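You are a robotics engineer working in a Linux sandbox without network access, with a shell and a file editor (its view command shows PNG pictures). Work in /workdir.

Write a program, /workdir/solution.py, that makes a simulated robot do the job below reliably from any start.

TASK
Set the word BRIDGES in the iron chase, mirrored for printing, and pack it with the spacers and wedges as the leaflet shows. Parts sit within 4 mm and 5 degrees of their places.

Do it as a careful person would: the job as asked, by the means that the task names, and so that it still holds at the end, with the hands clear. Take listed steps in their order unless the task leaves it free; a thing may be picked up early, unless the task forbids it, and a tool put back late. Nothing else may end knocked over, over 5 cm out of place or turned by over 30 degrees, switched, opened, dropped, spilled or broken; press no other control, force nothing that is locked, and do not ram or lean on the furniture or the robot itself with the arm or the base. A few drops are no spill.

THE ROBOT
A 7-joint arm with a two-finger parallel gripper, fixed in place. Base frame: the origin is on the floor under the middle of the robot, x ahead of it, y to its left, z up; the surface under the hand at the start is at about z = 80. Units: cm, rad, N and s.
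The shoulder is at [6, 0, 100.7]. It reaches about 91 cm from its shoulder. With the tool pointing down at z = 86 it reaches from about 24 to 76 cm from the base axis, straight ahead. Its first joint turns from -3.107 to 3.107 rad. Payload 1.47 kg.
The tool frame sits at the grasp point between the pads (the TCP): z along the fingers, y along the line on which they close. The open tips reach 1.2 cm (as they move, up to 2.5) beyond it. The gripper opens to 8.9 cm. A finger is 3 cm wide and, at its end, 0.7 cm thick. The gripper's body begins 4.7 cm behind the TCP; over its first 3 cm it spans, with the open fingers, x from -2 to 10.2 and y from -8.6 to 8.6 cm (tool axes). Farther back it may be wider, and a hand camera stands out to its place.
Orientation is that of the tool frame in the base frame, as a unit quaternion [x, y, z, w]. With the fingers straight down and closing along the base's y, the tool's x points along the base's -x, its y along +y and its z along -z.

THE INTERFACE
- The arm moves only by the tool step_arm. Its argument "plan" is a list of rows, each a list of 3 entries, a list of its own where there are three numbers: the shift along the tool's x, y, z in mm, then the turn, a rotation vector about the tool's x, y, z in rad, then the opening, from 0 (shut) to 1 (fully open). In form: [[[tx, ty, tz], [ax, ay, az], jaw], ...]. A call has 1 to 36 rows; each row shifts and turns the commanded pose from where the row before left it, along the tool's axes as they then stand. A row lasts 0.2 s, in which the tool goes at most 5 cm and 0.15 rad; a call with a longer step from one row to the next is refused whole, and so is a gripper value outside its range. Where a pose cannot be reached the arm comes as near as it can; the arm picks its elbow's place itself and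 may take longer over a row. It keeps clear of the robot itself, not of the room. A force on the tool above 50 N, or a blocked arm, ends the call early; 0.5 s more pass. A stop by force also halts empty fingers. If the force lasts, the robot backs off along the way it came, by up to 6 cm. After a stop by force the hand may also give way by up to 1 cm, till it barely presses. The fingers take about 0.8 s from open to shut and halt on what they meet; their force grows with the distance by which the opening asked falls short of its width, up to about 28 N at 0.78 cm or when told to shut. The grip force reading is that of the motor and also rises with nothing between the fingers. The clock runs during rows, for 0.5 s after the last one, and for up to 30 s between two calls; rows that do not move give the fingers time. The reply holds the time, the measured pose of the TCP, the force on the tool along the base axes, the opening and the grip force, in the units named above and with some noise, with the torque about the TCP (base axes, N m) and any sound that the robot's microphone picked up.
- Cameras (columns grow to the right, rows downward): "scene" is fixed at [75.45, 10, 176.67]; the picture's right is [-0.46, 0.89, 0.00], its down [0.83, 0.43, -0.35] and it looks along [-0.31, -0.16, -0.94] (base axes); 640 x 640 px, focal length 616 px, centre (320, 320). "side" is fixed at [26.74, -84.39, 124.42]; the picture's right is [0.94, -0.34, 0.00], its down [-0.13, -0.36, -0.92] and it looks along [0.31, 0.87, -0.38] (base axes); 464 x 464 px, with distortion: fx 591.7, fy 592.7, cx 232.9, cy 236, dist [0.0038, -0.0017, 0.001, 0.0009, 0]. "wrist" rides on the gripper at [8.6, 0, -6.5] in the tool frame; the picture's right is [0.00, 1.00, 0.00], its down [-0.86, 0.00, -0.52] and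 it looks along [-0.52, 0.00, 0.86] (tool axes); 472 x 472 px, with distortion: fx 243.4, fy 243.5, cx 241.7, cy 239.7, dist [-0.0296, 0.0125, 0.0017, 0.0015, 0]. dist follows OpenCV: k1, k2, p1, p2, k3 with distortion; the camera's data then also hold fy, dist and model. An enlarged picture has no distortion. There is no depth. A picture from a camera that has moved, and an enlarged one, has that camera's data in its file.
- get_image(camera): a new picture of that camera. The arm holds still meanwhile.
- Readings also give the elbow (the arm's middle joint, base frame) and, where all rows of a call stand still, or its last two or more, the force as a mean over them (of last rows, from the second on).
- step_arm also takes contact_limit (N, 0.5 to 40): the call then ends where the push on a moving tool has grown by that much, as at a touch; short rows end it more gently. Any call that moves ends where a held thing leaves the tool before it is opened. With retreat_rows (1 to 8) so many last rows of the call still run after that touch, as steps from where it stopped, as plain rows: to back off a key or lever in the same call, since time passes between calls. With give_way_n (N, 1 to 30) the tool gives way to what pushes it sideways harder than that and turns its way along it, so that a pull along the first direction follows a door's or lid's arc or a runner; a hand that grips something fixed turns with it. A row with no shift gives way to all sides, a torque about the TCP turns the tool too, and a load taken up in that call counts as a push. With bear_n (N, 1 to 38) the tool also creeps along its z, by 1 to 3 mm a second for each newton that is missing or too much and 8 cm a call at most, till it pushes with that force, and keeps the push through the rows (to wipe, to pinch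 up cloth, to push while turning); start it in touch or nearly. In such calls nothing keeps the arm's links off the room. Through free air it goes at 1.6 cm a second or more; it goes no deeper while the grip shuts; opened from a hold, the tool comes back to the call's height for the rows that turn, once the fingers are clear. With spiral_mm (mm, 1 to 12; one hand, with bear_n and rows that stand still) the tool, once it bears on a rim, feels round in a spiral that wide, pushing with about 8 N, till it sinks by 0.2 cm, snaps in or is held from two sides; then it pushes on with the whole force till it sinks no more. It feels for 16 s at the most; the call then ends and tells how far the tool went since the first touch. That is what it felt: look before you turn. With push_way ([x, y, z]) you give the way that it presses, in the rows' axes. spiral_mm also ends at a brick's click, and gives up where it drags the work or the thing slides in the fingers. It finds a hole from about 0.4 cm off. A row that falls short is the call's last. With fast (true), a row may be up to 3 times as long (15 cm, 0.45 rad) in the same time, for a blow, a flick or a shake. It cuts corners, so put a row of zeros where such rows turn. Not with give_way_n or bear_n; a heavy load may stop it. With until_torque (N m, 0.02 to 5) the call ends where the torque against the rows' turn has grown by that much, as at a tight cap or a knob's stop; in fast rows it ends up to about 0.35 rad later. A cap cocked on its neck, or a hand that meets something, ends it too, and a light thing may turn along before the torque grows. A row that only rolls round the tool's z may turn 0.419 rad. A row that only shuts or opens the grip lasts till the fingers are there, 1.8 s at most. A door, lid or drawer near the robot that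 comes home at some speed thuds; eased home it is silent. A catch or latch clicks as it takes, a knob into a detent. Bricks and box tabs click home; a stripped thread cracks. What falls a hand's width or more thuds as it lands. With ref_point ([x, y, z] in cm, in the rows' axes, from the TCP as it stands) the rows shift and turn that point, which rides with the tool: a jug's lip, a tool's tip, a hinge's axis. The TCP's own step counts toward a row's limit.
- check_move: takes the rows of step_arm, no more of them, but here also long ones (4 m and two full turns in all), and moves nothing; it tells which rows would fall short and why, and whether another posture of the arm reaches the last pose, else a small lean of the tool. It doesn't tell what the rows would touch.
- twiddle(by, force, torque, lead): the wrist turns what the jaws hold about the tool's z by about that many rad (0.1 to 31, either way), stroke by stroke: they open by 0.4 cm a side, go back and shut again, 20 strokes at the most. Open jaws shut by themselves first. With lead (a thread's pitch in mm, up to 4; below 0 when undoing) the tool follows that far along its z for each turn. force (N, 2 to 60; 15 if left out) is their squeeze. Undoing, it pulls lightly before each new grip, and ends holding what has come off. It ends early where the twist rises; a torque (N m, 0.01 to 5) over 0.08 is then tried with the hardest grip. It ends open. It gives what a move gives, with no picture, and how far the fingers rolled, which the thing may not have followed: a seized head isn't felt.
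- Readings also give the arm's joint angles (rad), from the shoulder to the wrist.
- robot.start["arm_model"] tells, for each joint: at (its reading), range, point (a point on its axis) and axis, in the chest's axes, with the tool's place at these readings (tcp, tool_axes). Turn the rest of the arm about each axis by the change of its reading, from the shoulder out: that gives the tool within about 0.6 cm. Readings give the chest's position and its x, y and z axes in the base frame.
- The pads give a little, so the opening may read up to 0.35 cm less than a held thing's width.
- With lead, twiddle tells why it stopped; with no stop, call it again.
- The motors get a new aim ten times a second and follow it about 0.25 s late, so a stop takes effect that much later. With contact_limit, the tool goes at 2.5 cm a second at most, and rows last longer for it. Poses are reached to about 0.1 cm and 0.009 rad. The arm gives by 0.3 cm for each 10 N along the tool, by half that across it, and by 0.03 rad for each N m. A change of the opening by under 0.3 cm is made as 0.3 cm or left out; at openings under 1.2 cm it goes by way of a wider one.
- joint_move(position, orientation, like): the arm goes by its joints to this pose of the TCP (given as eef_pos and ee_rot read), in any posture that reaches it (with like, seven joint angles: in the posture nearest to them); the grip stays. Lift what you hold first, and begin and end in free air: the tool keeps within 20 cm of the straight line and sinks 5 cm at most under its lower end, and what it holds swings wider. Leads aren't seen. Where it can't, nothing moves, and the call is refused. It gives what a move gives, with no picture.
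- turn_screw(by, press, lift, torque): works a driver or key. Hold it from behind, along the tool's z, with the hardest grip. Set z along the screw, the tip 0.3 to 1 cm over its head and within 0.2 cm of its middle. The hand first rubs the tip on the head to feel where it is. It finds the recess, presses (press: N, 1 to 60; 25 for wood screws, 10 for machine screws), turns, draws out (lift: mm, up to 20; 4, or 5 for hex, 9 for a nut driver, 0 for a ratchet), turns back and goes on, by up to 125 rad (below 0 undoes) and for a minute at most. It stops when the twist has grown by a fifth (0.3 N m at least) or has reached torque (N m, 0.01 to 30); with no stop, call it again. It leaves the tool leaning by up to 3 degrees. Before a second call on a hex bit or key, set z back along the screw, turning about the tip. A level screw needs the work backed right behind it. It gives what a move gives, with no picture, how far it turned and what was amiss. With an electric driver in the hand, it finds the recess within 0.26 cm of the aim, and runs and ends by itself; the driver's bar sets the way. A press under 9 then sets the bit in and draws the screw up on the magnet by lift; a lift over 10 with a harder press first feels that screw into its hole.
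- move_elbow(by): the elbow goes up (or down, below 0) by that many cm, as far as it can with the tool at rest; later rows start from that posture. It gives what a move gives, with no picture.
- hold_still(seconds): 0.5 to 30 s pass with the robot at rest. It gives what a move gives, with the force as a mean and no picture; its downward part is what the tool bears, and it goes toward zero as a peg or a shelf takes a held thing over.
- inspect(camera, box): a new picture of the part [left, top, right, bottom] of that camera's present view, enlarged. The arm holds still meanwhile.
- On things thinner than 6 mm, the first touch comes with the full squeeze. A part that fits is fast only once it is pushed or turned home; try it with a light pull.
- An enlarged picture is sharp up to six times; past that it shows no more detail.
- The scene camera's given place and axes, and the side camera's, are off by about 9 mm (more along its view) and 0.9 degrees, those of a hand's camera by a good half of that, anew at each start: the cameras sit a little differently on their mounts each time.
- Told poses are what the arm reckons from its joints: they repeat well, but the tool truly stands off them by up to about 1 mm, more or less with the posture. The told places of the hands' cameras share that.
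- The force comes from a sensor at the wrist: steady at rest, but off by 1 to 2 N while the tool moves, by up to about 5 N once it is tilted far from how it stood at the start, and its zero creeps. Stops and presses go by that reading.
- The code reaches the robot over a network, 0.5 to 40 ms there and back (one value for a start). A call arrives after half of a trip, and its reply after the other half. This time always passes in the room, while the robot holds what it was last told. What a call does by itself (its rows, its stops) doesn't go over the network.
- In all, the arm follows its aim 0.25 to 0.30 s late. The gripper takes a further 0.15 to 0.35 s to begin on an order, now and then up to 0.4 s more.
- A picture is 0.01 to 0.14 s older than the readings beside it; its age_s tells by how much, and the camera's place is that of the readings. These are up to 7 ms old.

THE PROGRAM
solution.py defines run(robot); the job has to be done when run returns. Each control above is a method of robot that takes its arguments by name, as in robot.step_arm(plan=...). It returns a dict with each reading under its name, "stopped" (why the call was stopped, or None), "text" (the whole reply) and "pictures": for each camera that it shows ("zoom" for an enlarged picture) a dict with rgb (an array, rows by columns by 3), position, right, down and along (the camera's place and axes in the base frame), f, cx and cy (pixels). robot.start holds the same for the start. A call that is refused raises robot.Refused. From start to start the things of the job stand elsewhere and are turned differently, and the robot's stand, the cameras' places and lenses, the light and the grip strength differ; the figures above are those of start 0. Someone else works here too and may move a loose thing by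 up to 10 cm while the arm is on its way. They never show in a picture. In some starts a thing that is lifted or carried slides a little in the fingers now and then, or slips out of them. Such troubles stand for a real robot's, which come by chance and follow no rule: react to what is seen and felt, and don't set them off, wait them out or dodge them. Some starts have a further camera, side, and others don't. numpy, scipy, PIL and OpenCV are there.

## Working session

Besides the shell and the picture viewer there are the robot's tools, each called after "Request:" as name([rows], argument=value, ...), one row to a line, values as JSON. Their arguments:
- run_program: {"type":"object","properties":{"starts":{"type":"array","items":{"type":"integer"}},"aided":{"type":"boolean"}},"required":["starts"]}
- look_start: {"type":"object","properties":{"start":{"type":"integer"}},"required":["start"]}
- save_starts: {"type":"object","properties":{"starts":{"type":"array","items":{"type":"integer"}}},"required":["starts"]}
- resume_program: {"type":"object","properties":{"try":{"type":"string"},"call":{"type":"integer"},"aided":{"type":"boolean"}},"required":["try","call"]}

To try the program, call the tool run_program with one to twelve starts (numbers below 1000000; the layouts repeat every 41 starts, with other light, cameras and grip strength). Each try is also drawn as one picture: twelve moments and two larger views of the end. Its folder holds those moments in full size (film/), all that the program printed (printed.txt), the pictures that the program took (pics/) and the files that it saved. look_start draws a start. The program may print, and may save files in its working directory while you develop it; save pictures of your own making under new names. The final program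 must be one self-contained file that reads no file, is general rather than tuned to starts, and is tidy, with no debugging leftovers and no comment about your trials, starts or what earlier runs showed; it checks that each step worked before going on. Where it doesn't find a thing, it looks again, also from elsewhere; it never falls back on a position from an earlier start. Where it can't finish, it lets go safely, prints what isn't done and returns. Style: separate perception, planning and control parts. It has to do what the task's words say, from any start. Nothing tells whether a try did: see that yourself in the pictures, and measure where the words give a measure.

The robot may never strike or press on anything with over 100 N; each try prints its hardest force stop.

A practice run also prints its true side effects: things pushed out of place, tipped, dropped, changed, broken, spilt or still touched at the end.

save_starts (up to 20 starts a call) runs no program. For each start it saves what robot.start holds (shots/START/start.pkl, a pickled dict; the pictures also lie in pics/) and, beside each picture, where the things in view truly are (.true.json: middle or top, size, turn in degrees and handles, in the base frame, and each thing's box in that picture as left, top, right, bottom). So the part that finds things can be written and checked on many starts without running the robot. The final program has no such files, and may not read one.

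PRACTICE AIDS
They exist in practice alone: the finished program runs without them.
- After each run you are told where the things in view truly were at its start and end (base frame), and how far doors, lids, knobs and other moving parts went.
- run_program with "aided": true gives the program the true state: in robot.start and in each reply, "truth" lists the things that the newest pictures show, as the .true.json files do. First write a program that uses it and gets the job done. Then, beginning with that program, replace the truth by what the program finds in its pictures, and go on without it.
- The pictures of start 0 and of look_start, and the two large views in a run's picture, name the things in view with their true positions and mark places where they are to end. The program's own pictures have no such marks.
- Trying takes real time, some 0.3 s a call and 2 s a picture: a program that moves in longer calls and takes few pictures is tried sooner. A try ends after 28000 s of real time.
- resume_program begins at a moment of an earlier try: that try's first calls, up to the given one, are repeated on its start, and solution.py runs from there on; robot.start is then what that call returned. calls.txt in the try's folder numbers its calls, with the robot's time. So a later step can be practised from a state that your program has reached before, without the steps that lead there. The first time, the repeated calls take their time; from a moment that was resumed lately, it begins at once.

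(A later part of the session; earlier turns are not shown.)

```bash
cd /workdir && cat src/head.py src/geometry.py src/vision.py src/arm.py
```

```text
"""Sets the word BRIDGES in the chase, mirrored for printing, and packs it with the spacers and wedges.

The file has these parts, each built on those before it:

    Geometry      poses, stances and sets of boxes
    Models        the shapes of the hand, the parts and the bench
    Perception    fits those shapes to pictures from the wrist camera, and keeps the scene
    Planning      the slots in the chase; grips, routes, viewpoints and pushes
    Control       moves the arm, takes the pictures and handles the parts
    The job       fills the slots in the leaflet's order and checks each

Lengths are in cm, angles in rad and forces in N.  A pose is a 4 x 4 matrix in the robot's base frame.
A stance is a tool pose given as (x, y, z, heading, lean x, lean y).
"""
import itertools
from dataclasses import dataclass, field, replace

import cv2
import numpy as np
from scipy import ndimage
from scipy.spatial.transform import Rotation
from head import *
# ======================================================================================
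# Geometry
# ======================================================================================

X, Y, Z = np.eye(3)


def unit(v):
    v = np.asarray(v, float)
    return v / (np.linalg.norm(v, axis=-1, keepdims=True) + 1e-12)


def wrap(angle):
    return (angle + np.pi) % (2 * np.pi) - np.pi


def spin(rotvec):
    return Rotation.from_rotvec(rotvec).as_matrix()


def rotvec_of(matrix):
    return Rotation.from_matrix(matrix).as_rotvec()


def swing(a, b):
    """The smallest rotation that turns the unit vector a into b."""
    axis = np.cross(a, b)
    return spin(unit(axis) * np.arctan2(np.linalg.norm(axis), a @ b))


def make_pose(position=(0, 0, 0), rotation=np.eye(3)):
    """One pose, or a stack of them if several positions or rotations are given."""
    position, rotation = np.asarray(position, float), np.asarray(rotation, float)
    pose = np.zeros(np.broadcast_shapes(position.shape[:-1], rotation.shape[:-2]) + (4, 4))
    pose[..., :3, :3], pose[..., :3, 3], pose[..., 3, 3] = rotation, position, 1
    return pose


def inverse(pose):
    return np.linalg.inv(pose)


def carry(pose, points):
    """Points given in the frame of a pose, in the frame that the pose is given in."""
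    return np.asarray(points, float) @ pose[:3, :3].T + pose[:3, 3]


def shifted(pose, shift):
    return make_pose(pose[:3, 3] + shift, pose[:3, :3])


def turned_about(pose, point, rotvec):
    """A pose turned about an axis through a point."""
    rotation = spin(rotvec)
    return make_pose(point - rotation @ point, rotation) @ pose


def yaw_of(pose):
    return np.arctan2(pose[1, 0], pose[0, 0])


def tilt_of(pose):
    return np.arccos(np.clip(pose[2, 2], -1, 1))


def pointing(heading, lean=(0, 0)):
    """Tool axes: fingers down, camera side towards the heading, then leaning by a level rotation vector."""
    c, s = np.cos(heading), np.sin(heading)
    return spin([*lean, 0]) @ np.array([[c, s, 0], [s, -c, 0], [0, 0, -1]])


def stance_of(tool, near=None):
    """A tool pose as a stance, its heading within half a turn of near, or else of the way out from the robot."""
    lean = swing(-Z, tool[:3, 2])
    side = lean.T @ tool[:3, 0]
    near = np.arctan2(tool[1, 3], tool[0, 3]) if near is None else near
    return np.r_[tool[:3, 3], near + wrap(np.arctan2(side[1], side[0]) - near), rotvec_of(lean)[:2]]


def pose_of(stance):
    return make_pose(stance[:3], pointing(stance[3], stance[4:]))


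def between(a, b, step, turn):
    """Evenly spaced stances after a, up to b."""
    count = int(np.ceil(max(np.linalg.norm((b - a)[:3]) / step,
                            (abs(b[3] - a[3]) + np.linalg.norm((b - a)[4:])) / turn, 1)))
    return [a + (b - a) * (i + 1) / count for i in range(count)]


def grid(xs, ys, zs):
    """All points with one of the xs, one of the ys and one of the zs."""
    return np.array(list(itertools.product(np.atleast_1d(xs), np.atleast_1d(ys), np.atleast_1d(zs))), float)


def lots_of(rows, most):
    """An array in pieces of at most so many rows, to be worked on with little memory."""
    return np.array_split(rows, len(rows) // most + 1)


class Boxes:
    """A set of oriented boxes, each with a centre, three axes and its half sizes along them."""

    def __init__(self, centres=(), axes=(), halves=()):
        self.centres, self.axes = np.reshape(centres, (-1, 3)), np.reshape(axes, (-1, 3, 3))
        self.halves = np.reshape(halves, (-1, 3))

    @classmethod
    def spanning(cls, *spans):
        """Axis-parallel boxes, each given as (x0, x1, y0, y1, z0, z1)."""
        spans = np.reshape(spans, (-1, 3, 2))
        return cls(spans.mean(2), np.tile(np.eye(3), (len(spans), 1, 1)), np.ptp(spans, axis=2) / 2)

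    def __len__(self):
        return len(self.centres)

    def __add__(self, other):
        return Boxes(np.r_[self.centres, other.centres], np.r_[self.axes, other.axes],
                     np.r_[self.halves, other.halves])

    def __getitem__(self, which):
        return Boxes(self.centres[which], self.axes[which], self.halves[which])

    def grown(self, margin):
        return Boxes(self.centres, self.axes, self.halves + margin)

    def placed(self, poses):
        """The set at one pose, or a copy of it at each of several poses."""
        poses = np.reshape(poses, (-1, 1, 4, 4))
        centres = (poses[..., :3, :3] @ self.centres[..., None])[..., 0] + poses[..., :3, 3]
        return Boxes(centres, poses[..., :3, :3] @ self.axes, np.tile(self.halves, (len(poses), 1)))

    def corners(self):
        """Eight corners for each box."""
        signs = np.array(list(itertools.product((-1, 1), repeat=3)))
        return self.centres[:, None] + (signs * self.halves[:, None]) @ self.axes.transpose(0, 2, 1)

    def tops(self):
        return self.centres[:, 2] + (np.abs(self.axes[:, 2]) * self.halves).sum(1)

    def lowest(self):
        return (2 * self.centres[:, 2] - self.tops()).min()

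    def distances(self, points):
        """Distance of each point (rows) from each box (columns), below zero inside."""
        out = np.abs(np.einsum('pbi,bij->pbj', points[:, None] - self.centres, self.axes)) - self.halves
        return np.linalg.norm(np.maximum(out, 0), axis=2) + np.minimum(out.max(2), 0)

    def gaps(self, other, most):
        """For each box, its clearance from the other set (separating axes), counted up to most."""
        result = np.full(len(self), float(most))
        i, j = np.nonzero(other.distances(self.centres) - np.linalg.norm(self.halves, axis=1)[:, None] < most)
        a, b = self.axes[i].transpose(0, 2, 1), other.axes[j].transpose(0, 2, 1)
        normals = np.concatenate([a, b, unit(np.cross(a[:, :, None], b[:, None]).reshape(-1, 9, 3) + 1e-7)], 1)
        apart = (np.abs(normals @ (self.centres[i] - other.centres[j])[..., None])
                 - np.abs(normals @ self.axes[i]) @ self.halves[i][..., None]
                 - np.abs(normals @ other.axes[j]) @ other.halves[j][..., None])
        np.minimum.at(result, i, apart.max(axis=(1, 2), initial=-np.inf))
        return result

    def clearances(self, poses, other, most):
        """The set's clearance from the other set at each of several poses."""
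        gaps = [self.placed(lot).gaps(other, most) for lot in lots_of(np.reshape(poses, (-1, 4, 4)), 200)]
        return np.concatenate(gaps).reshape(-1, len(self)).min(1, initial=most)

    def hide(self, eye, points, slack=0.08):
        """Which points have a box between them and the eye."""
        rays = eye - points
        origin = np.einsum('pbi,bij->pbj', points[:, None] - self.centres, self.axes)
        way = np.einsum('pi,bij->pbj', unit(rays), self.axes) + 1e-9
        a, b = (-self.halves - origin) / way, (self.halves - origin) / way
        enter = np.maximum(np.minimum(a, b).max(2), 0)
        leave = np.minimum(np.maximum(a, b).min(2), np.linalg.norm(rays, axis=1)[:, None])
        return (leave - enter > slack).any(1)
from parts import *
# ======================================================================================
# Perception: pictures, and fitting a shape to them
# ======================================================================================


class Lens:
    """What is known of the wrist camera: where it sits on the hand, and its colour cast."""

    def __init__(self, picture, tool):
        self.told = inverse(tool) @ make_pose(picture['position'], picture_axes(picture))
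        self.mount = self.told.copy()
        self.focal, self.centre = picture['f'], np.array([picture['cx'], picture['cy']])
        self.size = np.array(picture['rgb'].shape[1::-1])
        self.white = np.ones(3, np.float32)


def picture_axes(picture):
    return Rotation.from_matrix(np.array([picture['right'], picture['down'], picture['along']]).T).as_matrix()


def sample(image, pixels):
    """An image's values at pixels that need not be whole."""
    pixels = np.asarray(pixels, np.float32)
    rows = pixels.reshape(len(pixels), -1, 2)
    values = cv2.remap(image, rows[..., 0], rows[..., 1], cv2.INTER_LINEAR, borderMode=cv2.BORDER_REPLICATE)
    return values.reshape(pixels.shape[:-1] + image.shape[2:])


def tones_of(rgb):
    """Brightness and two differences of hue."""
    return rgb @ np.float32([[1, 2.7, 1.1], [1, -2.7, 1.1], [1, 0, -2.2]]) / 3


def blurred(rgb, blur):
    return cv2.GaussianBlur(np.float32(rgb), (0, 0), blur)


def ramp(values, zero, one):
    return np.clip((values - zero) / (one - zero), 0, 1)


def colour_maps(rgb, cell):
    """How well each pixel fits each colour of the marks; rgb is white-balanced, with cell cm to a pixel."""
    red, green, blue = np.moveaxis(rgb + 6, 2, 0)
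    u, v = np.log(red / green), np.log(green / blue)
    warmth = np.maximum(red - blue, 0)
    window = np.ones((2 * int(0.5 / cell) + 1,) * 2, np.uint8)
    most, least = cv2.dilate(warmth, window), cv2.erode(warmth, window)
    ink = ramp((most - warmth) / (most - least + 0.25 * most + 3), 0.3, 0.55)
    is_green, is_red = ramp(u, -0.05, -0.18), ramp(u - 0.15 * v, 0.25, 0.36)
    wood = ramp(u, -0.02, 0.08) * ramp(v, 0.12, 0.25) * (1 - is_red)
    return np.array([wood, wood * (1 - ink), ink * (1 - is_green) * (1 - is_red), is_red * ramp(u, 1.35, 1.1),
                     ramp(v, 0.5, 0.75) * (1 - is_red), ramp(np.hypot(u, 0.6 * v), 0.25, 0.12), is_green])


class View:
    """An undistorted wrist picture and the pose of the hand that took it."""

    def __init__(self, picture, tool, gap, lens):
        self.lens, self.rgb = lens, picture['rgb']
        self.focal, self.centre = picture['f'], np.array([picture['cx'], picture['cy']]) - 0.5
        self.size = np.array(self.rgb.shape[1::-1])
        self.tool = make_pose(tool[:3, 3], picture_axes(picture) @ lens.told[:3, :3].T)
        self.hand = (finger_boxes(gap) + palm_boxes(gap)).placed(self.tool)

    def clear(self, blockers=Boxes()):
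        """A picture that is 1 where neither the hand nor a blocker is in the way."""
        clear = np.ones(self.rgb.shape[:2], np.float32)
        for corners in (self.hand + blockers).grown(0.25).corners():
            outline = cv2.convexHull(np.clip(self.project(corners), -2e4, 2e4).astype(np.int32))
            cv2.fillConvexPoly(clear, outline, 0)
        return cv2.erode(clear, np.ones((5, 5), np.uint8), borderValue=0)

    @property
    def eye(self):
        """The camera's pose."""
        return self.tool @ self.lens.mount

    def project(self, points, eye=None):
        """The pixels of points, seen from the view's own eye unless another is given."""
        eye = self.eye if eye is None else eye
        local = (points - eye[:3, 3]) @ eye[:3, :3]
        return local[..., :2] / np.maximum(local[..., 2:], 0.1) * self.focal + self.centre

    def scale(self, point):
        """Pixels for each cm at a point."""
        return self.focal / max((point - self.eye[:3, 3]) @ self.eye[:3, 2], 1)

    def frames(self, points, border=4):
        """Which points lie within the picture."""
        pixels = self.project(points)
        return ((pixels > border) & (pixels < self.size - 1 - border)).all(-1)

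    def shows(self, points, blockers=Boxes()):
        """Which points lie within the picture, with neither the hand nor a blocker before them."""
        return self.frames(points) & ~(self.hand.grown(0.1) + blockers).hide(self.eye[:3, 3], points)

    def facing(self, marks):
        """How squarely the better of each mark's faces is turned to the eye."""
        return (marks.normals * unit(self.eye[:3, 3] - marks.points)[..., None, :]).sum(-1).max(-1)

    def tones_at(self, pixels, blur):
        """The picture's tones at pixels, after a blur."""
        flat, rim = pixels.reshape(-1, 2), 3 * blur + 2
        (left, top), (right, bottom) = np.clip([flat.min(0) - rim, flat.max(0) + rim], 0, self.size - 1).astype(int)
        return tones_of(sample(blurred(self.rgb[top:bottom + 1, left:right + 1], blur), pixels - [left, top]))

    def edges_near(self, marks, reach):
        """For each edge mark: its normal in the picture, the offset of the best edge along it, its strength."""
        pixels = self.project(marks.points)
        ways = unit(self.project(marks.points + 0.01 * marks.ways) - pixels)
        normals = ways[:, ::-1] * [1, -1]
        step = max(0.5, reach / 6)
        offsets = np.arange(-10, 11) * step
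        spots = (pixels[:, None, None] + offsets[:, None, None] * normals[:, None, None]
                 + np.array([[-1.5], [0], [1.5]]) * max(step, 1) * ways[:, None, None])
        patch = self.tones_at(spots, 2 ** round(np.log2(step)) * 0.8 + 0.4)
        level = patch[..., 0].mean(axis=(1, 2))[:, None] + 25
        across = np.linalg.norm((patch[:, 2:] - patch[:, :-2]).mean(2), axis=2) / level
        along = np.linalg.norm(patch[:, 1:-1, 2] - patch[:, 1:-1, 0], axis=2) / level * step / (1.5 * max(step, 1))
        before, here, after = across[:, :-2], across[:, 1:-1], across[:, 2:]
        strength = here ** 2 / (here ** 2 + 4 * along[:, 1:-1] ** 2 + (0.04 * np.sqrt(step)) ** 2)
        strength *= (here >= before) & (here > after)
        bend = np.minimum(before - 2 * here + after, -1e-9)
        places = offsets[2:-2] + step * np.clip(0.5 * (before - after) / bend, -1, 1)
        best = np.argmax(strength * here ** 0.3 * np.exp(-0.5 * (places / reach * 1.5) ** 2), axis=1)
        rows = np.arange(len(best))
        return normals, places[rows, best], strength[rows, best]


def showing(view, thing, blockers):
    """Which marks of a thing show in a view, and the marks where the thing stands."""
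    marks = thing.shape.marks.placed(thing.pose)
    seen = (view.facing(marks) > np.where(marks.colours < 0, 0.03, 0.25)) & view.frames(marks.points)
    if seen.any():
        seen[seen] = view.shows(marks.points[seen], thing.solid.grown(-0.03) + blockers)
    return seen, marks


@dataclass
class Sighting:
    """The edges that one view shows near a thing's edge marks."""
    view: View
    points: np.ndarray      # the marks, in the thing's frame
    normals: np.ndarray     # across the edges, in the picture
    places: np.ndarray      # of the edges along those normals
    trust: np.ndarray
    scale: float            # pixels for each cm
    reach: float            # how far off the edges were sought

    def misses(self, pose, mount):
        """How far the marks are off the edges, with the thing at a pose and the camera at a place on the hand."""
        pixels = self.view.project(carry(pose, self.points), self.view.tool @ mount)
        return ((pixels * self.normals).sum(1) - self.places) / self.scale


def sightings_of(thing, views, reach, blockers):
    """The edges within a reach of a thing's, for each view that shows enough of it."""
    sightings = []
    for view in views:
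        seen, marks = showing(view, thing, blockers)
        seen &= marks.colours < 0
        if seen.sum() > 5:
            scale = view.scale(thing.centre)
            pixels = max(reach * scale, 1.5)
            normals, offsets, strength = view.edges_near(marks[seen], pixels)
            places = (view.project(marks.points[seen]) * normals).sum(1) + offsets
            sightings.append(Sighting(view, thing.shape.marks.points[seen], normals, places,
                                      strength * marks.weights[seen], scale, pixels / scale))
    return sightings


def robust_step(misses, slopes, sightings, change, spread):
    """The step that best removes the misses, heeding outliers little and keeping the whole change near its spread."""
    trust = np.concatenate([sighting.trust for sighting in sightings])
    reach = np.concatenate([np.full(len(sighting.trust), sighting.reach) for sighting in sightings])
    step = np.zeros(len(change))
    for _ in range(4):
        weights = trust / (0.5 * reach) ** 2 / (1 + ((misses + slopes @ step) / (0.4 * reach)) ** 2)
        step = -np.linalg.solve(slopes.T @ (slopes * weights[:, None]) + np.diag(spread ** -2.0),
                                slopes.T @ (weights * misses) + change / spread ** 2)
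    return step


def fit_together(things, frames, spreads, lens_spread, views, reaches, blockers):
    """Moves things, and the camera's place on the hand, until the things' edges lie on those in the pictures.

    A spread is how far a pose is expected to be off along and about the axes of its frame.
    Reaches are the distances at which edges are sought, round after round.
    """
    lens, things = views[0].lens, [Thing(thing.shape, thing.pose) for thing in things]
    frames, spread = np.array([*frames, lens.mount]), np.ravel([*spreads, lens_spread])
    starts = inverse(frames) @ [*(thing.pose for thing in things), lens.mount]
    free, change = np.flatnonzero(spread), np.zeros(len(spread))

    def poses_after(change):
        moves = change.reshape(-1, 6)
        return frames @ make_pose(moves[:, :3], spin(moves[:, 3:])) @ starts

    def misses_after(change, groups):
        *poses, mount = poses_after(change)
        return np.concatenate([seen.misses(pose, mount) for pose, group in zip(poses, groups) for seen in group])

    for reach in reaches:
        groups = [sightings_of(thing, views, reach, blockers + solids_of(t for t in things if t is not thing))
                  for thing in things]
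        if not any(groups):
            break
        misses = misses_after(change, groups)
        slopes = np.array([misses_after(change + step, groups) - misses for step in 1e-4 * np.eye(len(spread))[free]])
        change[free] += robust_step(misses, slopes.T / 1e-4, sum(groups, []), change[free], spread[free])
        *poses, lens.mount = poses_after(change)
        things = [Thing(thing.shape, pose) for thing, pose in zip(things, poses)]
    return things


def fit(thing, views, reaches, spread, blockers=Boxes(), frame=None, lens_spread=np.zeros(6)):
    """Fits one thing to the pictures; its spread is in its own frame unless another is given."""
    frame = thing.pose if frame is None else frame
    return fit_together([thing], [frame], [spread], lens_spread, views, reaches, blockers)[0] if views else thing
from planning import *
# ======================================================================================
# Control
# ======================================================================================

TABLE = 80.0    # the height of the table top, roughly
MOST_ROWS = 36  # in one call


class Arm:
    """Turns stances into rows and keeps track of where the arm was sent and where it is."""

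    def __init__(self, robot):
        self.robot = robot
        self.read(robot.start)
        self.opening = self.gap
        azimuth = np.arctan2(self.tool[1, 3], self.tool[0, 3])
        self.aim = stance_of(self.tool, azimuth - robot.start['joint angles'][6])

    def read(self, reply):
        """Takes in the readings of a reply."""
        self.tool = make_pose(reply['eef_pos'], Rotation.from_quat(reply['ee_rot']).as_matrix())
        self.gap, self.force = reply['finger_gap'], np.array(reply['force'])
        self.reply = reply

    def rows(self, stances):
        """The rows that lead from the commanded stance through further ones."""
        poses = [pose_of(s) for s in [self.aim, *stances]]
        steps = [inverse(a) @ b for a, b in zip(poses, poses[1:])]
        jaw = float(np.clip(self.opening / WIDEST_GAP, 0, 1))
        return [[(10 * s[:3, 3]).tolist(), rotvec_of(s[:3, :3]).tolist(), jaw] for s in steps]

    def spread(self, way, step, turn):
        """Stances along a way, with a rest at each of its corners."""
        return [s for a, b in zip([self.aim, *way], way) for s in between(a, b, step, turn) + [b]]

    def can_follow(self, way):
        """Whether the arm can reach all along a way."""
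        stances = [s for a, b in zip([self.aim, *way], way) for s in between(a, b, 20, 0.6)]
        return not self.robot.check_move(plan=self.rows(stances)).get('would fall short')

    def follow(self, way, step=4.0, turn=0.14, limit=None, bear=None):
        """Goes through the stances of a way, up to a contact limit or bearing down.  Returns whether it arrived."""
        stances = self.spread(way, step, turn)
        forces = {name: force for name, force in (('contact_limit', limit), ('bear_n', bear)) if force}
        for first in range(0, len(stances), MOST_ROWS):
            batch = stances[first:first + MOST_ROWS]
            self.read(self.robot.step_arm(plan=self.rows(batch), **forces))
            if self.reply['stopped']:
                self.aim = self.stop_point([self.aim, *batch])
                return False
            self.aim = batch[-1]
            error = stance_of(self.tool, self.aim[3]) - self.aim
            self.aim = self.aim + error * (1 if np.linalg.norm(error[:3]) > 0.3 else 0.3)
        return True

    def stop_point(self, stances):
        """Where on its way the commanded pose was left by a stop."""
        way = np.array([s for a, b in zip(stances, stances[1:]) for s in between(a, b, 0.02, 0.002)])
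        here = stance_of(self.tool, way[np.argmin(np.linalg.norm(way[:, :3] - self.tool[:3, 3], axis=1)), 3])
        misses = np.linalg.norm((way - here) * [1, 1, 1, 10, 10, 10], axis=1)
        return way[np.argmin(misses)] if misses.min() < 0.4 else here

    @property
    def wound_up(self):
        """Whether the shoulder has drifted far round from the way to the hand, or the wrist has flipped over."""
        joints = self.reply['joint angles']
        return abs(joints[0] - np.arctan2(self.tool[1, 3], self.tool[0, 3])) > 1.3 or joints[5] < 0

    def unwind(self, stance):
        """Goes by the joints to a stance, with the elbow over the way to the hand.  Returns whether it could."""
        tool, azimuth = pose_of(stance), float(np.arctan2(stance[1], stance[0]))
        try:
            self.read(self.robot.joint_move(position=tool[:3, 3].tolist(),
                                            orientation=Rotation.from_matrix(tool[:3, :3]).as_quat().tolist(),
                                            like=[azimuth, 0.0, 0.0, 1.5, 0.0, 1.5, azimuth - float(stance[3])]))
        except self.robot.Refused:
            return False
        self.aim = stance_of(self.tool, stance[3])
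        return True

    def set_gap(self, gap):
        """Drives the fingers towards a gap, and returns the gap that they reach."""
        self.opening = gap
        self.read(self.robot.step_arm(plan=self.rows([self.aim])))
        return self.gap

    def picture(self, camera, box):
        """An enlarged picture of a box in a camera's view."""
        return self.robot.inspect(camera=camera, box=[int(round(b)) for b in box])['pictures']['zoom']
```

```bash
cd /workdir && sed -n 1,330p src/detect.py
```

```text
from vision import *
# ======================================================================================
# Perception: finding the parts
# ======================================================================================

DIRECTIONS = 8                                  # of edges, that a search tells apart
REACHES = [0.3, 0.25, 0.2, 0.15, 0.1, 0.08]     # at which a fit seeks a part's edges, round after round
SURE, LIKELY, DOUBTFUL = 0.6, 0.35, 0.2         # grades of a thing's match with the pictures


def direction_maps(tones):
    """How clearly an edge of each direction passes within a pixel."""
    tones = cv2.GaussianBlur(tones, (0, 0), 0.7)
    level = cv2.blur(tones[..., 0], (7, 7))[..., None] + 25
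    gx, gy = (cv2.Sobel(tones, -1, *order) / (4 * level) for order in ((1, 0), (0, 1)))
    cosine, sine, power = (gy * gy - gx * gx).sum(2), -2 * (gx * gy).sum(2), (gx * gx + gy * gy).sum(2) + 1e-9
    clear = power / (power + 0.04 ** 2 + 0.7 * cv2.blur(power, (7, 7)))
    maps = [clear * np.maximum((cosine * np.cos(a) + sine * np.sin(a)) / power, 0) ** 2
            for a in (2 * np.pi * k / DIRECTIONS for k in range(DIRECTIONS))]
    return np.array([0.7 * cv2.dilate(m, np.ones((3, 3), np.uint8)) + 0.7 * m for m in np.float32(maps)])


class Patch:
    """The surroundings of a point in one view, resampled to cell cm a pixel."""

    def __init__(self, view, point, radius, cell):
        self.view, self.point, self.cell, self.half = view, point, cell, int(radius / cell) + 2
        self.middle, self.zoom = view.project(point), view.scale(point) * cell
        self.rgb = self.cut(np.float32(view.rgb))

    def cut(self, image):
        """The patch's part of an image that has the view's size."""
        fine = int(np.ceil(self.zoom))
        side = 2 * self.half + 1
        corner = self.middle - self.zoom * (self.half + 0.5 - 0.5 / fine)
        warp = np.c_[np.eye(2) * self.zoom / fine, corner]
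        cut = cv2.warpAffine(image, warp, (side * fine,) * 2, flags=cv2.INTER_LINEAR | cv2.WARP_INVERSE_MAP,
                             borderMode=cv2.BORDER_REPLICATE)
        return cv2.resize(cut, (side, side), interpolation=cv2.INTER_AREA)

    def pixels(self, points):
        return (self.view.project(points) - self.middle) / self.zoom + self.half

    def cells(self, points):
        """The flat indices of the pixels that points fall on."""
        column, row = np.moveaxis(np.clip(np.rint(self.pixels(points)), 0, 2 * self.half).astype(np.int32), -1, 0)
        return row * (2 * self.half + 1) + column

    def colours(self):
        return colour_maps(self.rgb / self.view.lens.white, self.cell)

    def gains(self):
        """What a mark of each direction and colour gains at each pixel; nothing where the view is blind."""
        maps = np.r_[direction_maps(tones_of(self.rgb)) - 0.3, self.colours() - 0.8]
        return (maps * (self.cut(self.view.clear()) > 0.99)).astype(np.float32)


def rests_of(shape, disorder):
    """Tilts in which a shape may rest: upright (disorder 0), lying or leaning a little (1), or anyhow (2)."""
    small = shape.radius < 3
    if disorder == 0:
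        return spin([0 * Z])
    if disorder == 1:
        rests = [way * np.pi / 2 for way in (X, -X)][:1 if shape.symmetric else 2]
        if small:
            rests += [Y * np.pi / 2, -Y * np.pi / 2, X * np.pi]
            rests += [spin(Z * k * np.pi / 4) @ X * lean for lean in (0.25, 0.52) for k in range(8)]
        else:
            rests += [X * 0.45, -X * 0.45, Y * 0.8 / shape.radius, -Y * 0.8 / shape.radius]
        return spin(rests)
    pitches = np.arange(0 if shape.symmetric else -4, 5) * (0.34 if small else 0.8 / shape.radius)
    full = np.pi if shape.kind == 'spacer' else 2 * np.pi
    return np.array([spin(Y * pitch) @ spin(X * roll) for pitch in pitches
                     for roll in np.linspace(0, full, int(full * np.cos(pitch) / 0.35) + 1, endpoint=False)])


def attitudes(shape, cell, disorder):
    """The rests of a shape up to a disorder, each turned all the way round."""
    rotations = []
    for level in range(disorder + 1):
        turn = np.pi if shape.symmetric and not level else 2 * np.pi
        yaws = np.linspace(0, turn, int(turn * shape.radius / (3 * cell)) + 1, endpoint=False)
        rotations.append((spin(np.outer(yaws, Z))[:, None] @ rests_of(shape, level)).reshape(-1, 3, 3))
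    return np.concatenate(rotations)


def search_scores(marks, poses, shifts, patch, gains):
    """What marks gain in a patch at each shift (rows) of each pose (columns)."""
    turns = poses[:, :3, :3].transpose(0, 2, 1)
    points, ways = marks.points @ turns + poses[:, None, :3, 3], marks.ways @ turns
    towards = np.einsum('hij,hi->hj', poses[:, :3, :3], unit(patch.view.eye[:3, 3] - poses[:, :3, 3]))
    facing = np.einsum('mki,hi->hmk', marks.normals, towards).max(2)
    weights = np.float32(marks.weights * (facing > np.where(marks.colours < 0, 0.03, 0.25)))
    way = patch.pixels(points + 0.01 * ways) - patch.pixels(points)
    direction = np.rint(np.arctan2(way[..., 1], way[..., 0]) / np.pi * DIRECTIONS).astype(np.int32) % DIRECTIONS
    cells = np.where(marks.colours < 0, direction, DIRECTIONS + marks.colours) * gains[0].size + patch.cells(points)
    moves, table = patch.cells(patch.point + shifts) - patch.cells(patch.point), gains.ravel()
    return np.array([np.einsum('hm,hm->h', table.take(cells + move, mode='clip'), weights) for move in moves])


def buried(shape, poses, shifts, blockers):
    """At which shifts (rows) of which poses (columns) a shape would have its middle in a blocker."""
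    middles = np.round(poses[:, :3, 3] + poses[:, :3, 2] * shape.size[2] / 2, 1)
    middles, which = np.unique(middles, axis=0, return_inverse=True)
    depths = blockers.distances((shifts[:, None] + middles).reshape(-1, 3)).min(1, initial=1)
    return depths.reshape(len(shifts), -1)[:, which.ravel()] < 0.2


def search(shape, rotations, places, span, patches, keep, blockers=Boxes()):
    """The likeliest poses of a shape that rests at the height of one of the places, its middle within span of it.

    Patches are pairs of a patch and its gains.  The poses that are kept differ in their rotation.
    """
    marks = shape.marks[::max(1, len(shape.marks.points) // 110)]
    share = shape.marks.weights.sum() / marks.weights.sum()
    lows = (shape.boxes.corners().reshape(-1, 3) @ rotations[:, 2].T).min(0)
    feet = -np.c_[rotations[:, :2, 2] * shape.size[2] / 2, lows]
    poses = make_pose(places[:, None] + feet, rotations).reshape(-1, 4, 4)
    steps = np.arange(-span, span + 1e-6, 2 * patches[0][0].cell)
    shifts = grid(steps, steps, 0)
    scores = np.hstack([np.where(buried(shape, lot, shifts, blockers), -np.inf,
                                 sum(search_scores(marks, lot, shifts, patch, gains) for patch, gains in patches))
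                        for lot in lots_of(poses, 600)])
    best = []
    for _ in range(keep):
        shift, which = np.unravel_index(np.argmax(scores), scores.shape)
        evidence = scores[shift, which] * share / len(patches)
        best.append(Thing(shape, shifted(poses[which], shifts[shift]), 0, evidence))
        scores[:, np.einsum('hij,ij->h', poses[:, :3, :3], poses[which, :3, :3]) > 2.85] = -np.inf
    return best


def best_views(views, point, radius, count, blockers):
    """The views that show most of the surroundings of a point."""
    ring = point + grid([-radius, 0, radius], [-radius, 0, radius], 1.3)
    shares = np.array([view.shows(ring, blockers).mean() if view.frames(point) else 0 for view in views])
    order = np.argsort(-shares - 1e-3 * np.array([view.scale(point) for view in views]))
    return [views[i] for i in order[:count] if shares[i] > 0.4]


def judge(thing, views, blockers, tolerance=0.06):
    """Sets how well the pictures bear a thing out: as a share (match) and as a sum (evidence)."""
    sums = np.zeros((2, 2))
    for view in views:
        seen, marks = showing(view, thing, blockers)
        edges, faces = marks[seen & (marks.colours < 0)], marks[seen & (marks.colours >= 0)]
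        if len(edges.points) > 5:
            slack = max(tolerance * view.scale(thing.centre), 0.9)
            _, offsets, strength = view.edges_near(edges, 1.7 * slack)
            sums[0] += edges.weights @ (strength * np.exp(-0.5 * (offsets / slack) ** 2)), edges.weights.sum()
        if len(faces.points):
            patch = Patch(view, thing.centre, 1.3 * thing.shape.radius + 1.5, max(tolerance, 0.08))
            colours = patch.colours().reshape(GREEN + 1, -1)
            sums[1] += faces.weights @ colours[faces.colours, patch.cells(faces.points)], faces.weights.sum()
    unseen = np.maximum(3 - sums[:, 1], 0)
    edge_share, colour_share = (sums[:, 0] + [0, 0.8] * unseen) / (sums[:, 1] + unseen)
    thing.match = edge_share * colour_share
    thing.evidence = (sums[:, 0] - [0.3, 0.8] * sums[:, 1]).sum() / max(len(views), 1)
    return thing


def refine(thing, views, blockers, doubt=1.0):
    """Fits a thing in all six ways, starting doubt times a search step off at most, and judges it."""
    lean = 0.25 * doubt * np.array([1, 2.5 / max(thing.shape.radius, 2.5)])
    reaches = REACHES[0 if doubt > 0.5 else 2:]
    return judge(fit(thing, views, reaches, [0.5, 0.5, 0.4 * doubt, *lean, 0.15], blockers), views, blockers)


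def levelled(thing, views, blockers, bench, doubt):
    """A thing that lies nearly flat, fitted as lying quite flat on what is under it; else None."""
    axis = np.argmax(np.abs(thing.pose[2, :3]))
    up = thing.pose[:3, axis] * np.sign(thing.pose[2, axis])
    flat = Thing(thing.shape, turned_about(thing.pose, thing.centre, rotvec_of(swing(up, Z))))
    levels = bench.levels(thing.centre, 0.3, thing.shape.radius, blockers)
    sink = min((flat.boxes.lowest() - level for level in levels), key=abs)
    if up[2] < 0.98 or not -1 < sink < 0.6:
        return None
    flat.pose = shifted(flat.pose, -Z * sink)
    spread = np.r_[np.where(np.arange(3) == axis, 0.04, 0.5), np.where(np.arange(3) == axis, 0.15, 0)]
    return judge(fit(flat, views, REACHES[0 if doubt > 0.5 else 2:], spread, blockers), views, blockers)


def track(thing, views, blockers, bench, doubt=0.4):
    """Fits a thing anew.  It is taken to lie flat unless the views speak against that.

    They have to do so clearly if no corner stands high enough to be propped up, since only a wedge sticks fast.
    """
    free = refine(thing, views, blockers, doubt)
    flats = [levelled(start, views, blockers, bench, doubt) for start in (thing, free)]
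    flat = max(filter(None, flats), key=lambda t: t.match, default=free)
    propped = (free.boxes.corners() - flat.boxes.corners())[..., 2].max() > 0.5
    return free if free.match > flat.match + (0.11 if propped or thing.shape.kind == 'wedge' else 0.25) else flat


class Plan:
    """Lays views onto level planes over an area of the table."""
    CELL = 0.2

    def __init__(self, views, middle, half_size, table, blockers):
        self.corner = np.array(middle[:2]) - half_size
        self.shape = tuple(int(2 * half / self.CELL) for half in half_size)
        self.views, self.table, self.clear = views, table, [view.clear(blockers) > 0 for view in views]

    def total(self, images, height):
        """The sum of images, one for each view, on the plane at a height over the table."""
        total = np.zeros(self.shape + images[0].shape[2:], np.float32)
        for image, view in zip(images, self.views):
            plane = np.c_[Y * self.CELL, X * self.CELL, np.r_[self.corner, self.table + height] - view.eye[:3, 3]]
            warp = np.c_[view.focal * X, view.focal * Y, [*view.centre, 1]] @ view.eye[:3, :3].T @ plane
            frame = grid([0, view.size[0]], [0, view.size[1]], 1) @ np.linalg.inv(warp).T
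            frame = frame[:, :2] / np.maximum(frame[:, 2:], 1e-6)
            (left, top), (right, bottom) = np.clip([frame.min(0), frame.max(0)], 0, self.shape[::-1]).astype(int)
            if right > left and bottom > top:
                part = total[top:bottom, left:right]
                part += cv2.warpPerspective(image, warp @ [[1, 0, left], [0, 1, top], Z], part.shape[1::-1],
                                            flags=cv2.INTER_LINEAR | cv2.WARP_INVERSE_MAP)
        return total

    def points(self, where, heights):
        """The points of the chosen cells, at their heights over the table."""
        places = self.corner + self.CELL * np.argwhere(where)
        return np.c_[places, self.table + np.broadcast_to(heights, self.shape)[where]]

    def coloured(self, colour, heights):
        """Points at some heights that most views show in a colour."""
        images = [np.dstack([colour_maps(blurred(view.rgb, 1) / view.lens.white, 0.1)[colour] * clear, clear])
                  for view, clear in zip(self.views, self.clear)]
        polls = {height: cv2.split(self.total(images, height)) for height in heights}
        return np.concatenate([self.points(votes > 0.5 * np.maximum(count, 1), height)
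                               for height, (votes, count) in polls.items()])

    def raised(self, grain, heights, fewest, shading):
        """Points where the views agree about details of a grain (cm) far better at a height than on the table."""
        details = [self.detail(view, clear, grain, shading) for view, clear in zip(self.views, self.clear)]
        result, best = np.zeros(self.shape), np.maximum(self.agreement(details, 0, grain)[0] + 0.25, 0.5)
        for height in heights:
            agreement, count = self.agreement(details, height, grain)
            better = (agreement > best) & (count > fewest - 0.5)
            result[better], best[better] = height, agreement[better]
        return self.points(ndimage.binary_opening(result > 0, np.ones((3, 3))), result)

    def detail(self, view, clear, grain, shading):
        """Local contrast in brightness (weighted by shading) and hue, its square, and where the view is clear."""
        blur = grain * view.focal / (view.eye[2, 3] - self.table)
        fine, coarse = (tones_of(blurred(view.rgb, k * blur))[..., ::2] for k in (1, 2.7))
        detail = (fine - coarse) * np.float32([shading, 1]) / (coarse[..., :1] + 25)
        power = cv2.GaussianBlur((detail ** 2).sum(2), (0, 0), 2.7 * blur)
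        detail *= (clear / np.sqrt(power + (0.005 + 0.007 * shading) ** 2))[..., None]
        return np.dstack([detail, (detail ** 2).sum(2), clear])

    def agreement(self, details, height, grain):
        """How well the views' details correlate on the plane at a height, and how many views show each cell."""
        first, second, squares, count = cv2.split(self.total(details, height))
        shared = first ** 2 + second ** 2 - squares
        possible = np.maximum(count - 1, 0) * (squares + 0.15 * count) + 1e-3
        shared, possible = (cv2.GaussianBlur(m, (0, 0), 3.5 * grain / self.CELL) for m in (shared, possible))
        return shared / possible, count


def tiles(points, spacing, fewest):
    """The middles of the squares of a grid that hold at least so many of the points."""
    if not len(points):
        return points
    squares = np.rint(points[:, :2] / spacing)
    squares, which, counts = np.unique(squares, axis=0, return_inverse=True, return_counts=True)
    return np.c_[squares * spacing, np.bincount(which.ravel(), points[:, 2]) / counts][counts >= fewest]


def apart_from(points, boxes, distance):
    """Those of the points that are over a distance from all the boxes."""
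    lots = lots_of(points, 2000)
    return np.concatenate([lot[boxes.distances(lot).min(1, initial=np.inf) > distance] for lot in lots])


def proposals(shapes, spots, views, bench, blockers, disorder, tries):
    """Fitted and judged poses of shapes of about one size, from a search round each spot."""
    radius = max(shape.radius for shape in shapes)
    cell = search_cell(shapes[0])
    rotations = {shape: attitudes(shape, cell, disorder) for shape in shapes}
    rough = {shape: [] for shape in shapes}
    for spot in spots:
        chosen = best_views(views, spot, min(radius, 4), 3 if disorder else 4, blockers)
        patches = [Patch(view, spot, 1.1 * radius + 24 * cell, cell) for view in chosen]
        patches = [(patch, patch.gains()) for patch in patches]
        places = grid(*spot[:2], bench.levels(spot, 2, radius, blockers))
        for shape in shapes if patches else ():
            rough[shape] += search(shape, rotations[shape], places, 12 * cell, patches, 2 + disorder, blockers)
    found = []
    for things in rough.values():
        kept = []
        for thing in sorted(things, key=lambda t: -t.evidence):
            if len(kept) < tries and not any(alike(thing, other, 0.5, 0.25) for other in kept):
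                kept.append(thing)
        for thing in kept:
            found.append(refine(thing, best_views(views, thing.centre, min(radius, 4), 5, blockers), blockers))
    return found


def search_cell(shape):
    """The size of a pixel in the patches in which a shape is sought."""
    return 0.1 if shape.radius < 3 else 0.16


def alike(a, b, distance, angle):
    return (np.linalg.norm(a.centre - b.centre) < distance
            and np.linalg.norm(rotvec_of(a.pose[:3, :3].T @ b.pose[:3, :3])) < angle)


def choose(things, wanted, known, bench, least, perched=SURE):
    """The best things among the wanted shapes that overlap nothing.

    They need a match of least, and of perched as well if they do not touch the bench.
    """
    wanted, chosen = list(wanted), []
    for thing in sorted(things, key=lambda t: -t.evidence):
        overlaps = thing.boxes.gaps(bench.boxes + boxes_of(known + chosen), 0).min() < -0.35
        rests = thing.boxes.gaps(bench.boxes, 1).min() < 0.45
        if thing.shape in wanted and not overlaps and thing.match > max(least, 0 if rests else perched):
            wanted.remove(thing.shape)
            chosen.append(thing)
    return chosen


def without(shapes, things):
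    """The shapes that are left when one is taken away for each of the things."""
    shapes = list(shapes)
    for thing in things:
        shapes.remove(thing.shape)
    return shapes
```

```bash
cd /workdir && sed -n 330,610p src/detect.py
```

```text
def righted(thing):
    """A spacer is the same upside down: gives it the pose in which its z points up."""
    if thing.shape.kind == 'spacer' and thing.pose[2, 2] < -0.5:
        thing.pose = thing.pose @ make_pose(Z * thing.shape.size[2], spin(X * np.pi))
    return thing


def recognise(part, letters, views, scene):
    """What close views show at a part's place: the part, or one of the letters that it may be mistaken for."""
    blockers = scene.blockers(part)
    offsets = np.arange(-9, 10) * 0.55 if part.shape.radius > 3 else [0]    # only its ends tell a long part's place
    starts = [Thing(part.shape, part.pose @ make_pose(offset * X)) for offset in offsets]
    rivals = [refine(start, views, blockers) for start in starts + [part.turned()] * (not part.shape.symmetric)]
    shapes = {part.shape, *letters} if part.shape.kind == 'letter' else {part.shape}
    for disorder in (0, 1):
        sure = max(rival.match for rival in rivals) > SURE
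        if not (sure and (part.pose[2, 2] > 0.7 if disorder else len(shapes) == 1)):
            rivals += proposals(list(shapes), [part.centre], views, scene.bench, blockers, disorder, 2 + 3 * disorder)
    return righted(track(max(rivals, key=lambda thing: thing.evidence), views, blockers, scene.bench))


def fit_held(part, view, gap):
    """A part between the pads stays put, or sinks and turns between them; it seldom slides any other way.

    The fits have a little play across the pads for the camera's own errors; that is taken out again.
    """
    closing, up = view.tool[:3, 1], way_out(view.tool)
    pads = make_pose(carry(view.tool, Z * (tip_reach(gap) - 0.4)), np.array([np.cross(closing, up), closing, up]).T)
    held = inverse(pads) @ part.pose

    def trial(sink, turn, reaches, spread):
        start = Thing(part.shape, pads @ make_pose(-sink * Z, spin(turn * Y)) @ held)
        fitted = fit(start, [view], reaches, [spread[0], 0.08, spread[1], 0, spread[2], 0.015], frame=pads)
        return judge(fitted, [view], Boxes())

    def slide_of(thing):
        slide = inverse(pads) @ thing.pose @ inverse(held)
        return make_pose(slide[:3, 3] * (X + Z), spin(rotvec_of(slide[:3, :3]) * Y))

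    best = trial(0, 0, [0.15, 0.1], (0.03, 0.05, 0.01))
    sunk = [trial(sink, turn, [0.25, 0.15, 0.1], (0.06, 0.2, 0.06))
            for sink in (0, 0.25, 0.5) for turn in (0, -0.1, 0.1)]
    sunk = max((thing for thing in sunk if slide_of(thing)[2, 3] < 0.12), key=lambda t: t.match, default=best)
    for rival, gain in ((sunk, 0.06), (trial(0, 0, [0.7, 0.5, 0.35, 0.25, 0.15, 0.1], (0.5, 0.5, 0.15)), 0.2)):
        best = rival if rival.match > max(best.match + gain, LIKELY) else best
    return replace(best, pose=pads @ slide_of(best) @ held)


def find_parts(wanted, views, plan, bench, known, misses=0):
    """The wanted shapes that the views show, and the raised points that nothing accounts for.

    The more searches have missed a part, the more readily it is believed to lie on top of others.
    """
    raised = plan.raised(0.11, np.arange(0.25, 6.6, 0.25), 3, 1.0)
    seeds = {'letter': raised, 'spacer': plan.coloured(RED, (1.4, 3, 5)), 'wedge': plan.coloured(BRASS, (1.4, 3, 5))}
    found = []
    for disorder, least in enumerate((SURE, 0.52, LIKELY)):
        for group in ([LONG_WEDGE], [SHORT_WEDGE], [LONG_SPACER], [SHORT_SPACER], LETTERS):
            missing = without(wanted, found)
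            shapes = [shape for shape in group if shape in missing]
            if shapes:
                taken = boxes_of(known + found)
                points = apart_from(seeds[shapes[0].kind], taken + bench.boxes if group is LETTERS else taken, 0.8)
                spots = tiles(points, 24 * search_cell(shapes[0]), 6)
                blockers = bench.solid + solids_of(known + found)
                things = proposals(shapes, spots, views, bench, blockers, disorder, 14 if disorder else 6)
                chosen = choose(things, missing, known + found, bench, least, perched=SURE - 0.06 * misses)
                found += map(righted, chosen)
    return found, apart_from(raised, boxes_of(known + found) + bench.boxes, 1.0)


# ======================================================================================
# Perception: the bench and the scene
# ======================================================================================

LENS_SPREAD = [0.5, 0.5, 0.5, 0.012, 0.012, 0.012]      # how far the camera may be off its told place on the hand
FIRST_SPREAD = [1, 1, 0.7, 0, 0, 0.03]                  # how far the chase may be off as long as the camera is
CHASE_SPREAD = [0.3, 0.3, 0, 0, 0, 0.03]                # how far it may have slid and turned between two looks


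def find_clutter(views, bench, parts):
    """Boxes round whatever else stands tall near the board."""
    plan = Plan(views, bench.chase.centre, (28, 58), bench.table, bench.leaflet.solid)
    points = plan.raised(0.25, np.arange(0.5, 13, 0.5), 4, 0.3)
    points = apart_from(points[points[:, 2] > bench.table + 3], bench.leaflet.boxes, 2.5)
    known = boxes_of(parts + [bench.chase]).distances(points * [1, 1, 0] + Z * (bench.table + 2))
    tops = tiles(points[known.min(1, initial=np.inf) > 3], 2, 30)
    return Boxes.spanning(*[(x - 2.2, x + 2.2, y - 2.2, y + 2.2, bench.table, z + 2) for x, y, z in tops])


def find_large(shape, views, places, yaws, cell, blockers=Boxes()):
    """A large upright thing that stands near one of the places, turned by about one of the yaws."""
    middle = places.mean(0)
    patches = [Patch(view, middle, np.ptp(places, axis=0).max() + 2 * shape.radius, cell) for view in views]
    patches = [(patch, patch.gains()) for patch in patches]
    rough = [search(shape, spin([Z * yaw]), places, 0, patches, 1)[0] for yaw in yaws]
    reaches = cell * np.array([4, 3, 2, 1.5, 1, 0.6])
    fitted = [judge(fit(thing, views, reaches, [2, 2, 0.3, 0, 0, 0.08], blockers), views, blockers, cell)
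              for thing in sorted(rough, key=lambda t: -t.evidence)[:3]]
    return max(fitted, key=lambda t: t.evidence)


def find_chase(views, board):
    """The likeliest place of the chase on the board."""
    places = carry(board.pose, grid(np.arange(-24, 24.1, 0.8), np.arange(-9, 9.1, 0.8), BOARD.size[2]))
    return find_large(CHASE, views, places, yaw_of(board.pose) + np.arange(-0.6, 0.61, 0.075), 0.35)


def find_bench(views, table):
    """The board, the chase on it and the leaflet behind it, or None.  Their y axes point away from the robot."""
    green = Plan(views, (60, 0), (35, 70), table, Boxes()).coloured(GREEN, [BOARD.size[2]])
    if len(green) < 2000:
        return None
    places = np.median(green, axis=0) + grid(np.arange(-9, 9.1, 1.5), np.arange(-18, 18.1, 1.5), -BOARD.size[2])
    board = find_large(BOARD, views, places, -np.pi / 2 + np.arange(-0.5, 0.51, 0.05), 0.6)
    places = carry(board.pose, grid(np.arange(-15, 15.1), np.arange(6, 22.1), 0))
    leaflet = find_large(LEAFLET, views, places, yaw_of(board.pose) + np.arange(-0.3, 0.31, 0.05), 0.4)
    return Bench(find_chase(views, board), board, leaflet)


def fit_mount(chase, views):
    """Fits the chase together with the camera's place on the hand.  Its parallel edges call for several starts."""
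    lens, steps, best = views[0].lens, np.arange(-3, 4) * 0.55, (Thing(CHASE, chase.pose, 0), views[0].lens.told)
    spreads = {'spread': FIRST_SPREAD, 'lens_spread': LENS_SPREAD}
    for shift in sorted(grid(steps, steps, [-0.9, 0, 0.9]), key=np.linalg.norm):
        lens.mount = shifted(lens.told, shift)
        start = Thing(CHASE, shifted(chase.pose, views[0].tool[:3, :3] @ shift))
        fitted = judge(fit(start, views, [1, 0.7, 0.5, 0.3, 0.2], **spreads), views, Boxes(), 0.1)
        best = max(best, (fitted, lens.mount), key=lambda pair: pair[0].match)
        if fitted.match > 0.84:
            break
    chase, lens.mount = best
    return fit(chase, views, [0.3, 0.2, 0.12, 0.1], **spreads)


def calibrate(bench, views):
    """Fits the chase, the camera's place on the hand and its colour cast, then the rest of the bench."""
    lens, bench.chase = views[0].lens, fit_mount(bench.chase, views)
    floor = carry(bench.chase.pose, grid([-6, 0, 6], [-2, 2], CHASE_FLOOR))
    white = np.median(np.concatenate([sample(view.rgb, view.project(floor))[view.shows(floor)] for view in views]), 0)
    lens.white = np.float32(white / white.mean())
    judge(bench.chase, views, Boxes(), 0.1)
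    fit_bench(bench, views)


def best_fit(thing, moves, views, reaches, spread, blockers, tolerance):
    """The best fit from a thing's pose and from poses beside it, as parallel edges may catch a single fit."""
    starts = [thing] + [Thing(thing.shape, thing.pose @ move) for move in moves]
    fits = [judge(fit(start, views, reaches, spread, blockers), views, blockers, tolerance) for start in starts]
    return max(fits, key=lambda fitted: fitted.match + 0.04 * (fitted is fits[0]))


def fit_bench(bench, views):
    """Fits the board and the leaflet, at the height that the chase gives."""
    spread, blockers = [1, 1, 0, 0, 0, 0.03], bench.chase.solid
    moves = [make_pose(y * Y, spin(yaw * Z)) for y in (-1.2, -0.8, -0.4, 0.6) for yaw in (-0.02, 0, 0.02)]
    for thing in (bench.board, bench.leaflet):
        thing.pose[2, 3] = bench.chase.pose[2, 3] - BOARD.size[2]
        rough = fit(thing, views, [1.6, 1.2, 0.8, 0.5], spread, blockers)
        thing.pose = best_fit(rough, moves, views, [0.6, 0.4, 0.3, 0.2], spread, blockers, 0.15).pose


def recalibrate(bench, parts, views):
    """Fits the camera's place on the hand once more, together with the chase and the parts round it."""
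    things, spreads = [bench.chase, *parts], [FIRST_SPREAD] + [[0.5, 0.5, 0.5, 0.05, 0.05, 0.05]] * len(parts)
    fitted = fit_together(things, [thing.pose for thing in things], spreads, LENS_SPREAD, views, [0.4, *REACHES],
                          solids_of([bench.board, bench.leaflet]))
    for thing, other in zip(things, fitted):
        thing.pose = other.pose
    fit_bench(bench, views)


@dataclass
class Bench:
    """The things that stay: the table, the board, the chase and the leaflet."""
    chase: Thing
    board: Thing
    leaflet: Thing

    @property
    def table(self):
        return self.board.pose[2, 3]

    @property
    def boxes(self):
        top = Boxes.spanning((0, 200, -150, 150, self.table - 5, self.table))
        return top + boxes_of([self.chase, self.board, self.leaflet])

    @property
    def solid(self):
        return solids_of([self.chase, self.board, self.leaflet])

    def levels(self, spot, slack, reach, blockers):
        """The heights on which a thing within slack of a spot could rest: the bench's, and the blockers' tops there."""
        levels = []
        for thing, half, level in ((self.chase, np.array(CHASE_ROOM) / 2, self.chase.pose[2, 3] + CHASE_FLOOR),
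                                   (self.board, np.array(BOARD.size[:2]) / 2, self.chase.pose[2, 3])):
            outside = (np.abs(carry(inverse(thing.pose), spot)[:2]) - half).max()
            if outside < slack:
                levels.append(level)
            if outside < -slack - reach * (thing is self.board):
                break
        else:
            levels.append(self.table)
        tops = blockers.tops()
        near = blockers.distances(np.c_[np.tile(spot[:2], (len(tops), 1)), tops]).diagonal() < 0.8
        for top in tops[near & (tops > min(levels)) & (tops < self.table + 5)]:
            levels += [top] * bool(np.abs(top - levels).min() > 0.35)
        return levels


@dataclass
class Scene:
    """What is believed to stand where."""
    bench: Bench = None
    parts: list = field(default_factory=list)
    clutter: Boxes = Boxes()
    litter: np.ndarray = field(default_factory=lambda: np.zeros((0, 3)))    # raised points that are no known thing

    def others(self, part):
        return [other for other in self.parts if other is not part]

    def obstacles(self, but=None):
        """All that the hand has to keep clear of."""
        return self.clutter + (self.bench.boxes + boxes_of(self.others(but)) if self.bench else Boxes())

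    def blockers(self, but=None):
        """All that may block a view."""
        return self.bench.solid + solids_of(self.others(but)) if self.bench else Boxes()

    def blockers_at(self, point):
        """What could hide a point, leaving out the parts right at it."""
        far = [part for part in self.parts if part.boxes.distances(point[None]).min() > 2]
        return self.bench.leaflet.solid + solids_of(far) if self.bench else Boxes()

    def in_chase(self, part, margin=0.0):
        """Whether a part's middle is over the chase's floor, or within a margin of it."""
        offset = carry(inverse(self.bench.chase.pose), part.centre)
        return (np.abs(offset[:2]) < np.array(CHASE_ROOM) / 2 + margin).all()

    def confirm(self, part, views):
        """Fits a part anew in those views that show it, and forgets it if they show that it is gone."""
        blockers = self.blockers(part)
        views = best_views(views, part.centre, min(part.shape.radius, 3), 4, blockers)
        if len(views) > 1:
            fitted = track(part, views, blockers, self.bench)
            if fitted.match < SURE:
                fitted = max(fitted, recognise(part, [], views, self), key=lambda t: t.match - 0.1 * (t is not fitted))
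            if fitted.match > LIKELY:
                part.adopt(fitted)
            elif fitted.match > DOUBTFUL:
                part.match = fitted.match
            else:
                self.parts.remove(part)

    def refit_chase(self, views, held=None):
        """Fits the chase anew, as one with the parts in it.  Returns whether it is still about where it was."""
        inside = [part for part in self.others(held) if self.in_chase(part)]
        forme, blockers = forme_of(self.bench.chase, inside), solids_of([p for p in self.parts if p not in inside])
        near, far = (judge(fit(forme, views, reaches, CHASE_SPREAD, blockers), views, blockers)
                     for reaches in (REACHES[3:], [0.4, *REACHES]))
        fitted = Thing(CHASE, (far if far.match > near.match + 0.02 else near).pose)
        if judge(fitted, views, solids_of(self.parts)).match > LIKELY:
            self.move_chase(fitted, held)
        return fitted.match > LIKELY

    def trim_chase(self, views):
        """Fits the chase alone, round the parts in it."""
        moves = [make_pose(0.3 * way) for way in (X, -X, Y, -Y)]
        fitted = best_fit(self.bench.chase, moves, views, REACHES[3:], CHASE_SPREAD, solids_of(self.parts), 0.06)
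        if fitted.match > LIKELY:
            self.bench.chase.adopt(fitted)

    def move_chase(self, fitted, held=None):
        """Takes the chase to a new place, and the parts in it along."""
        for part in self.others(held):
            if self.in_chase(part):
                part.pose = fitted.pose @ inverse(self.bench.chase.pose) @ part.pose
        self.bench.chase.adopt(fitted)
```

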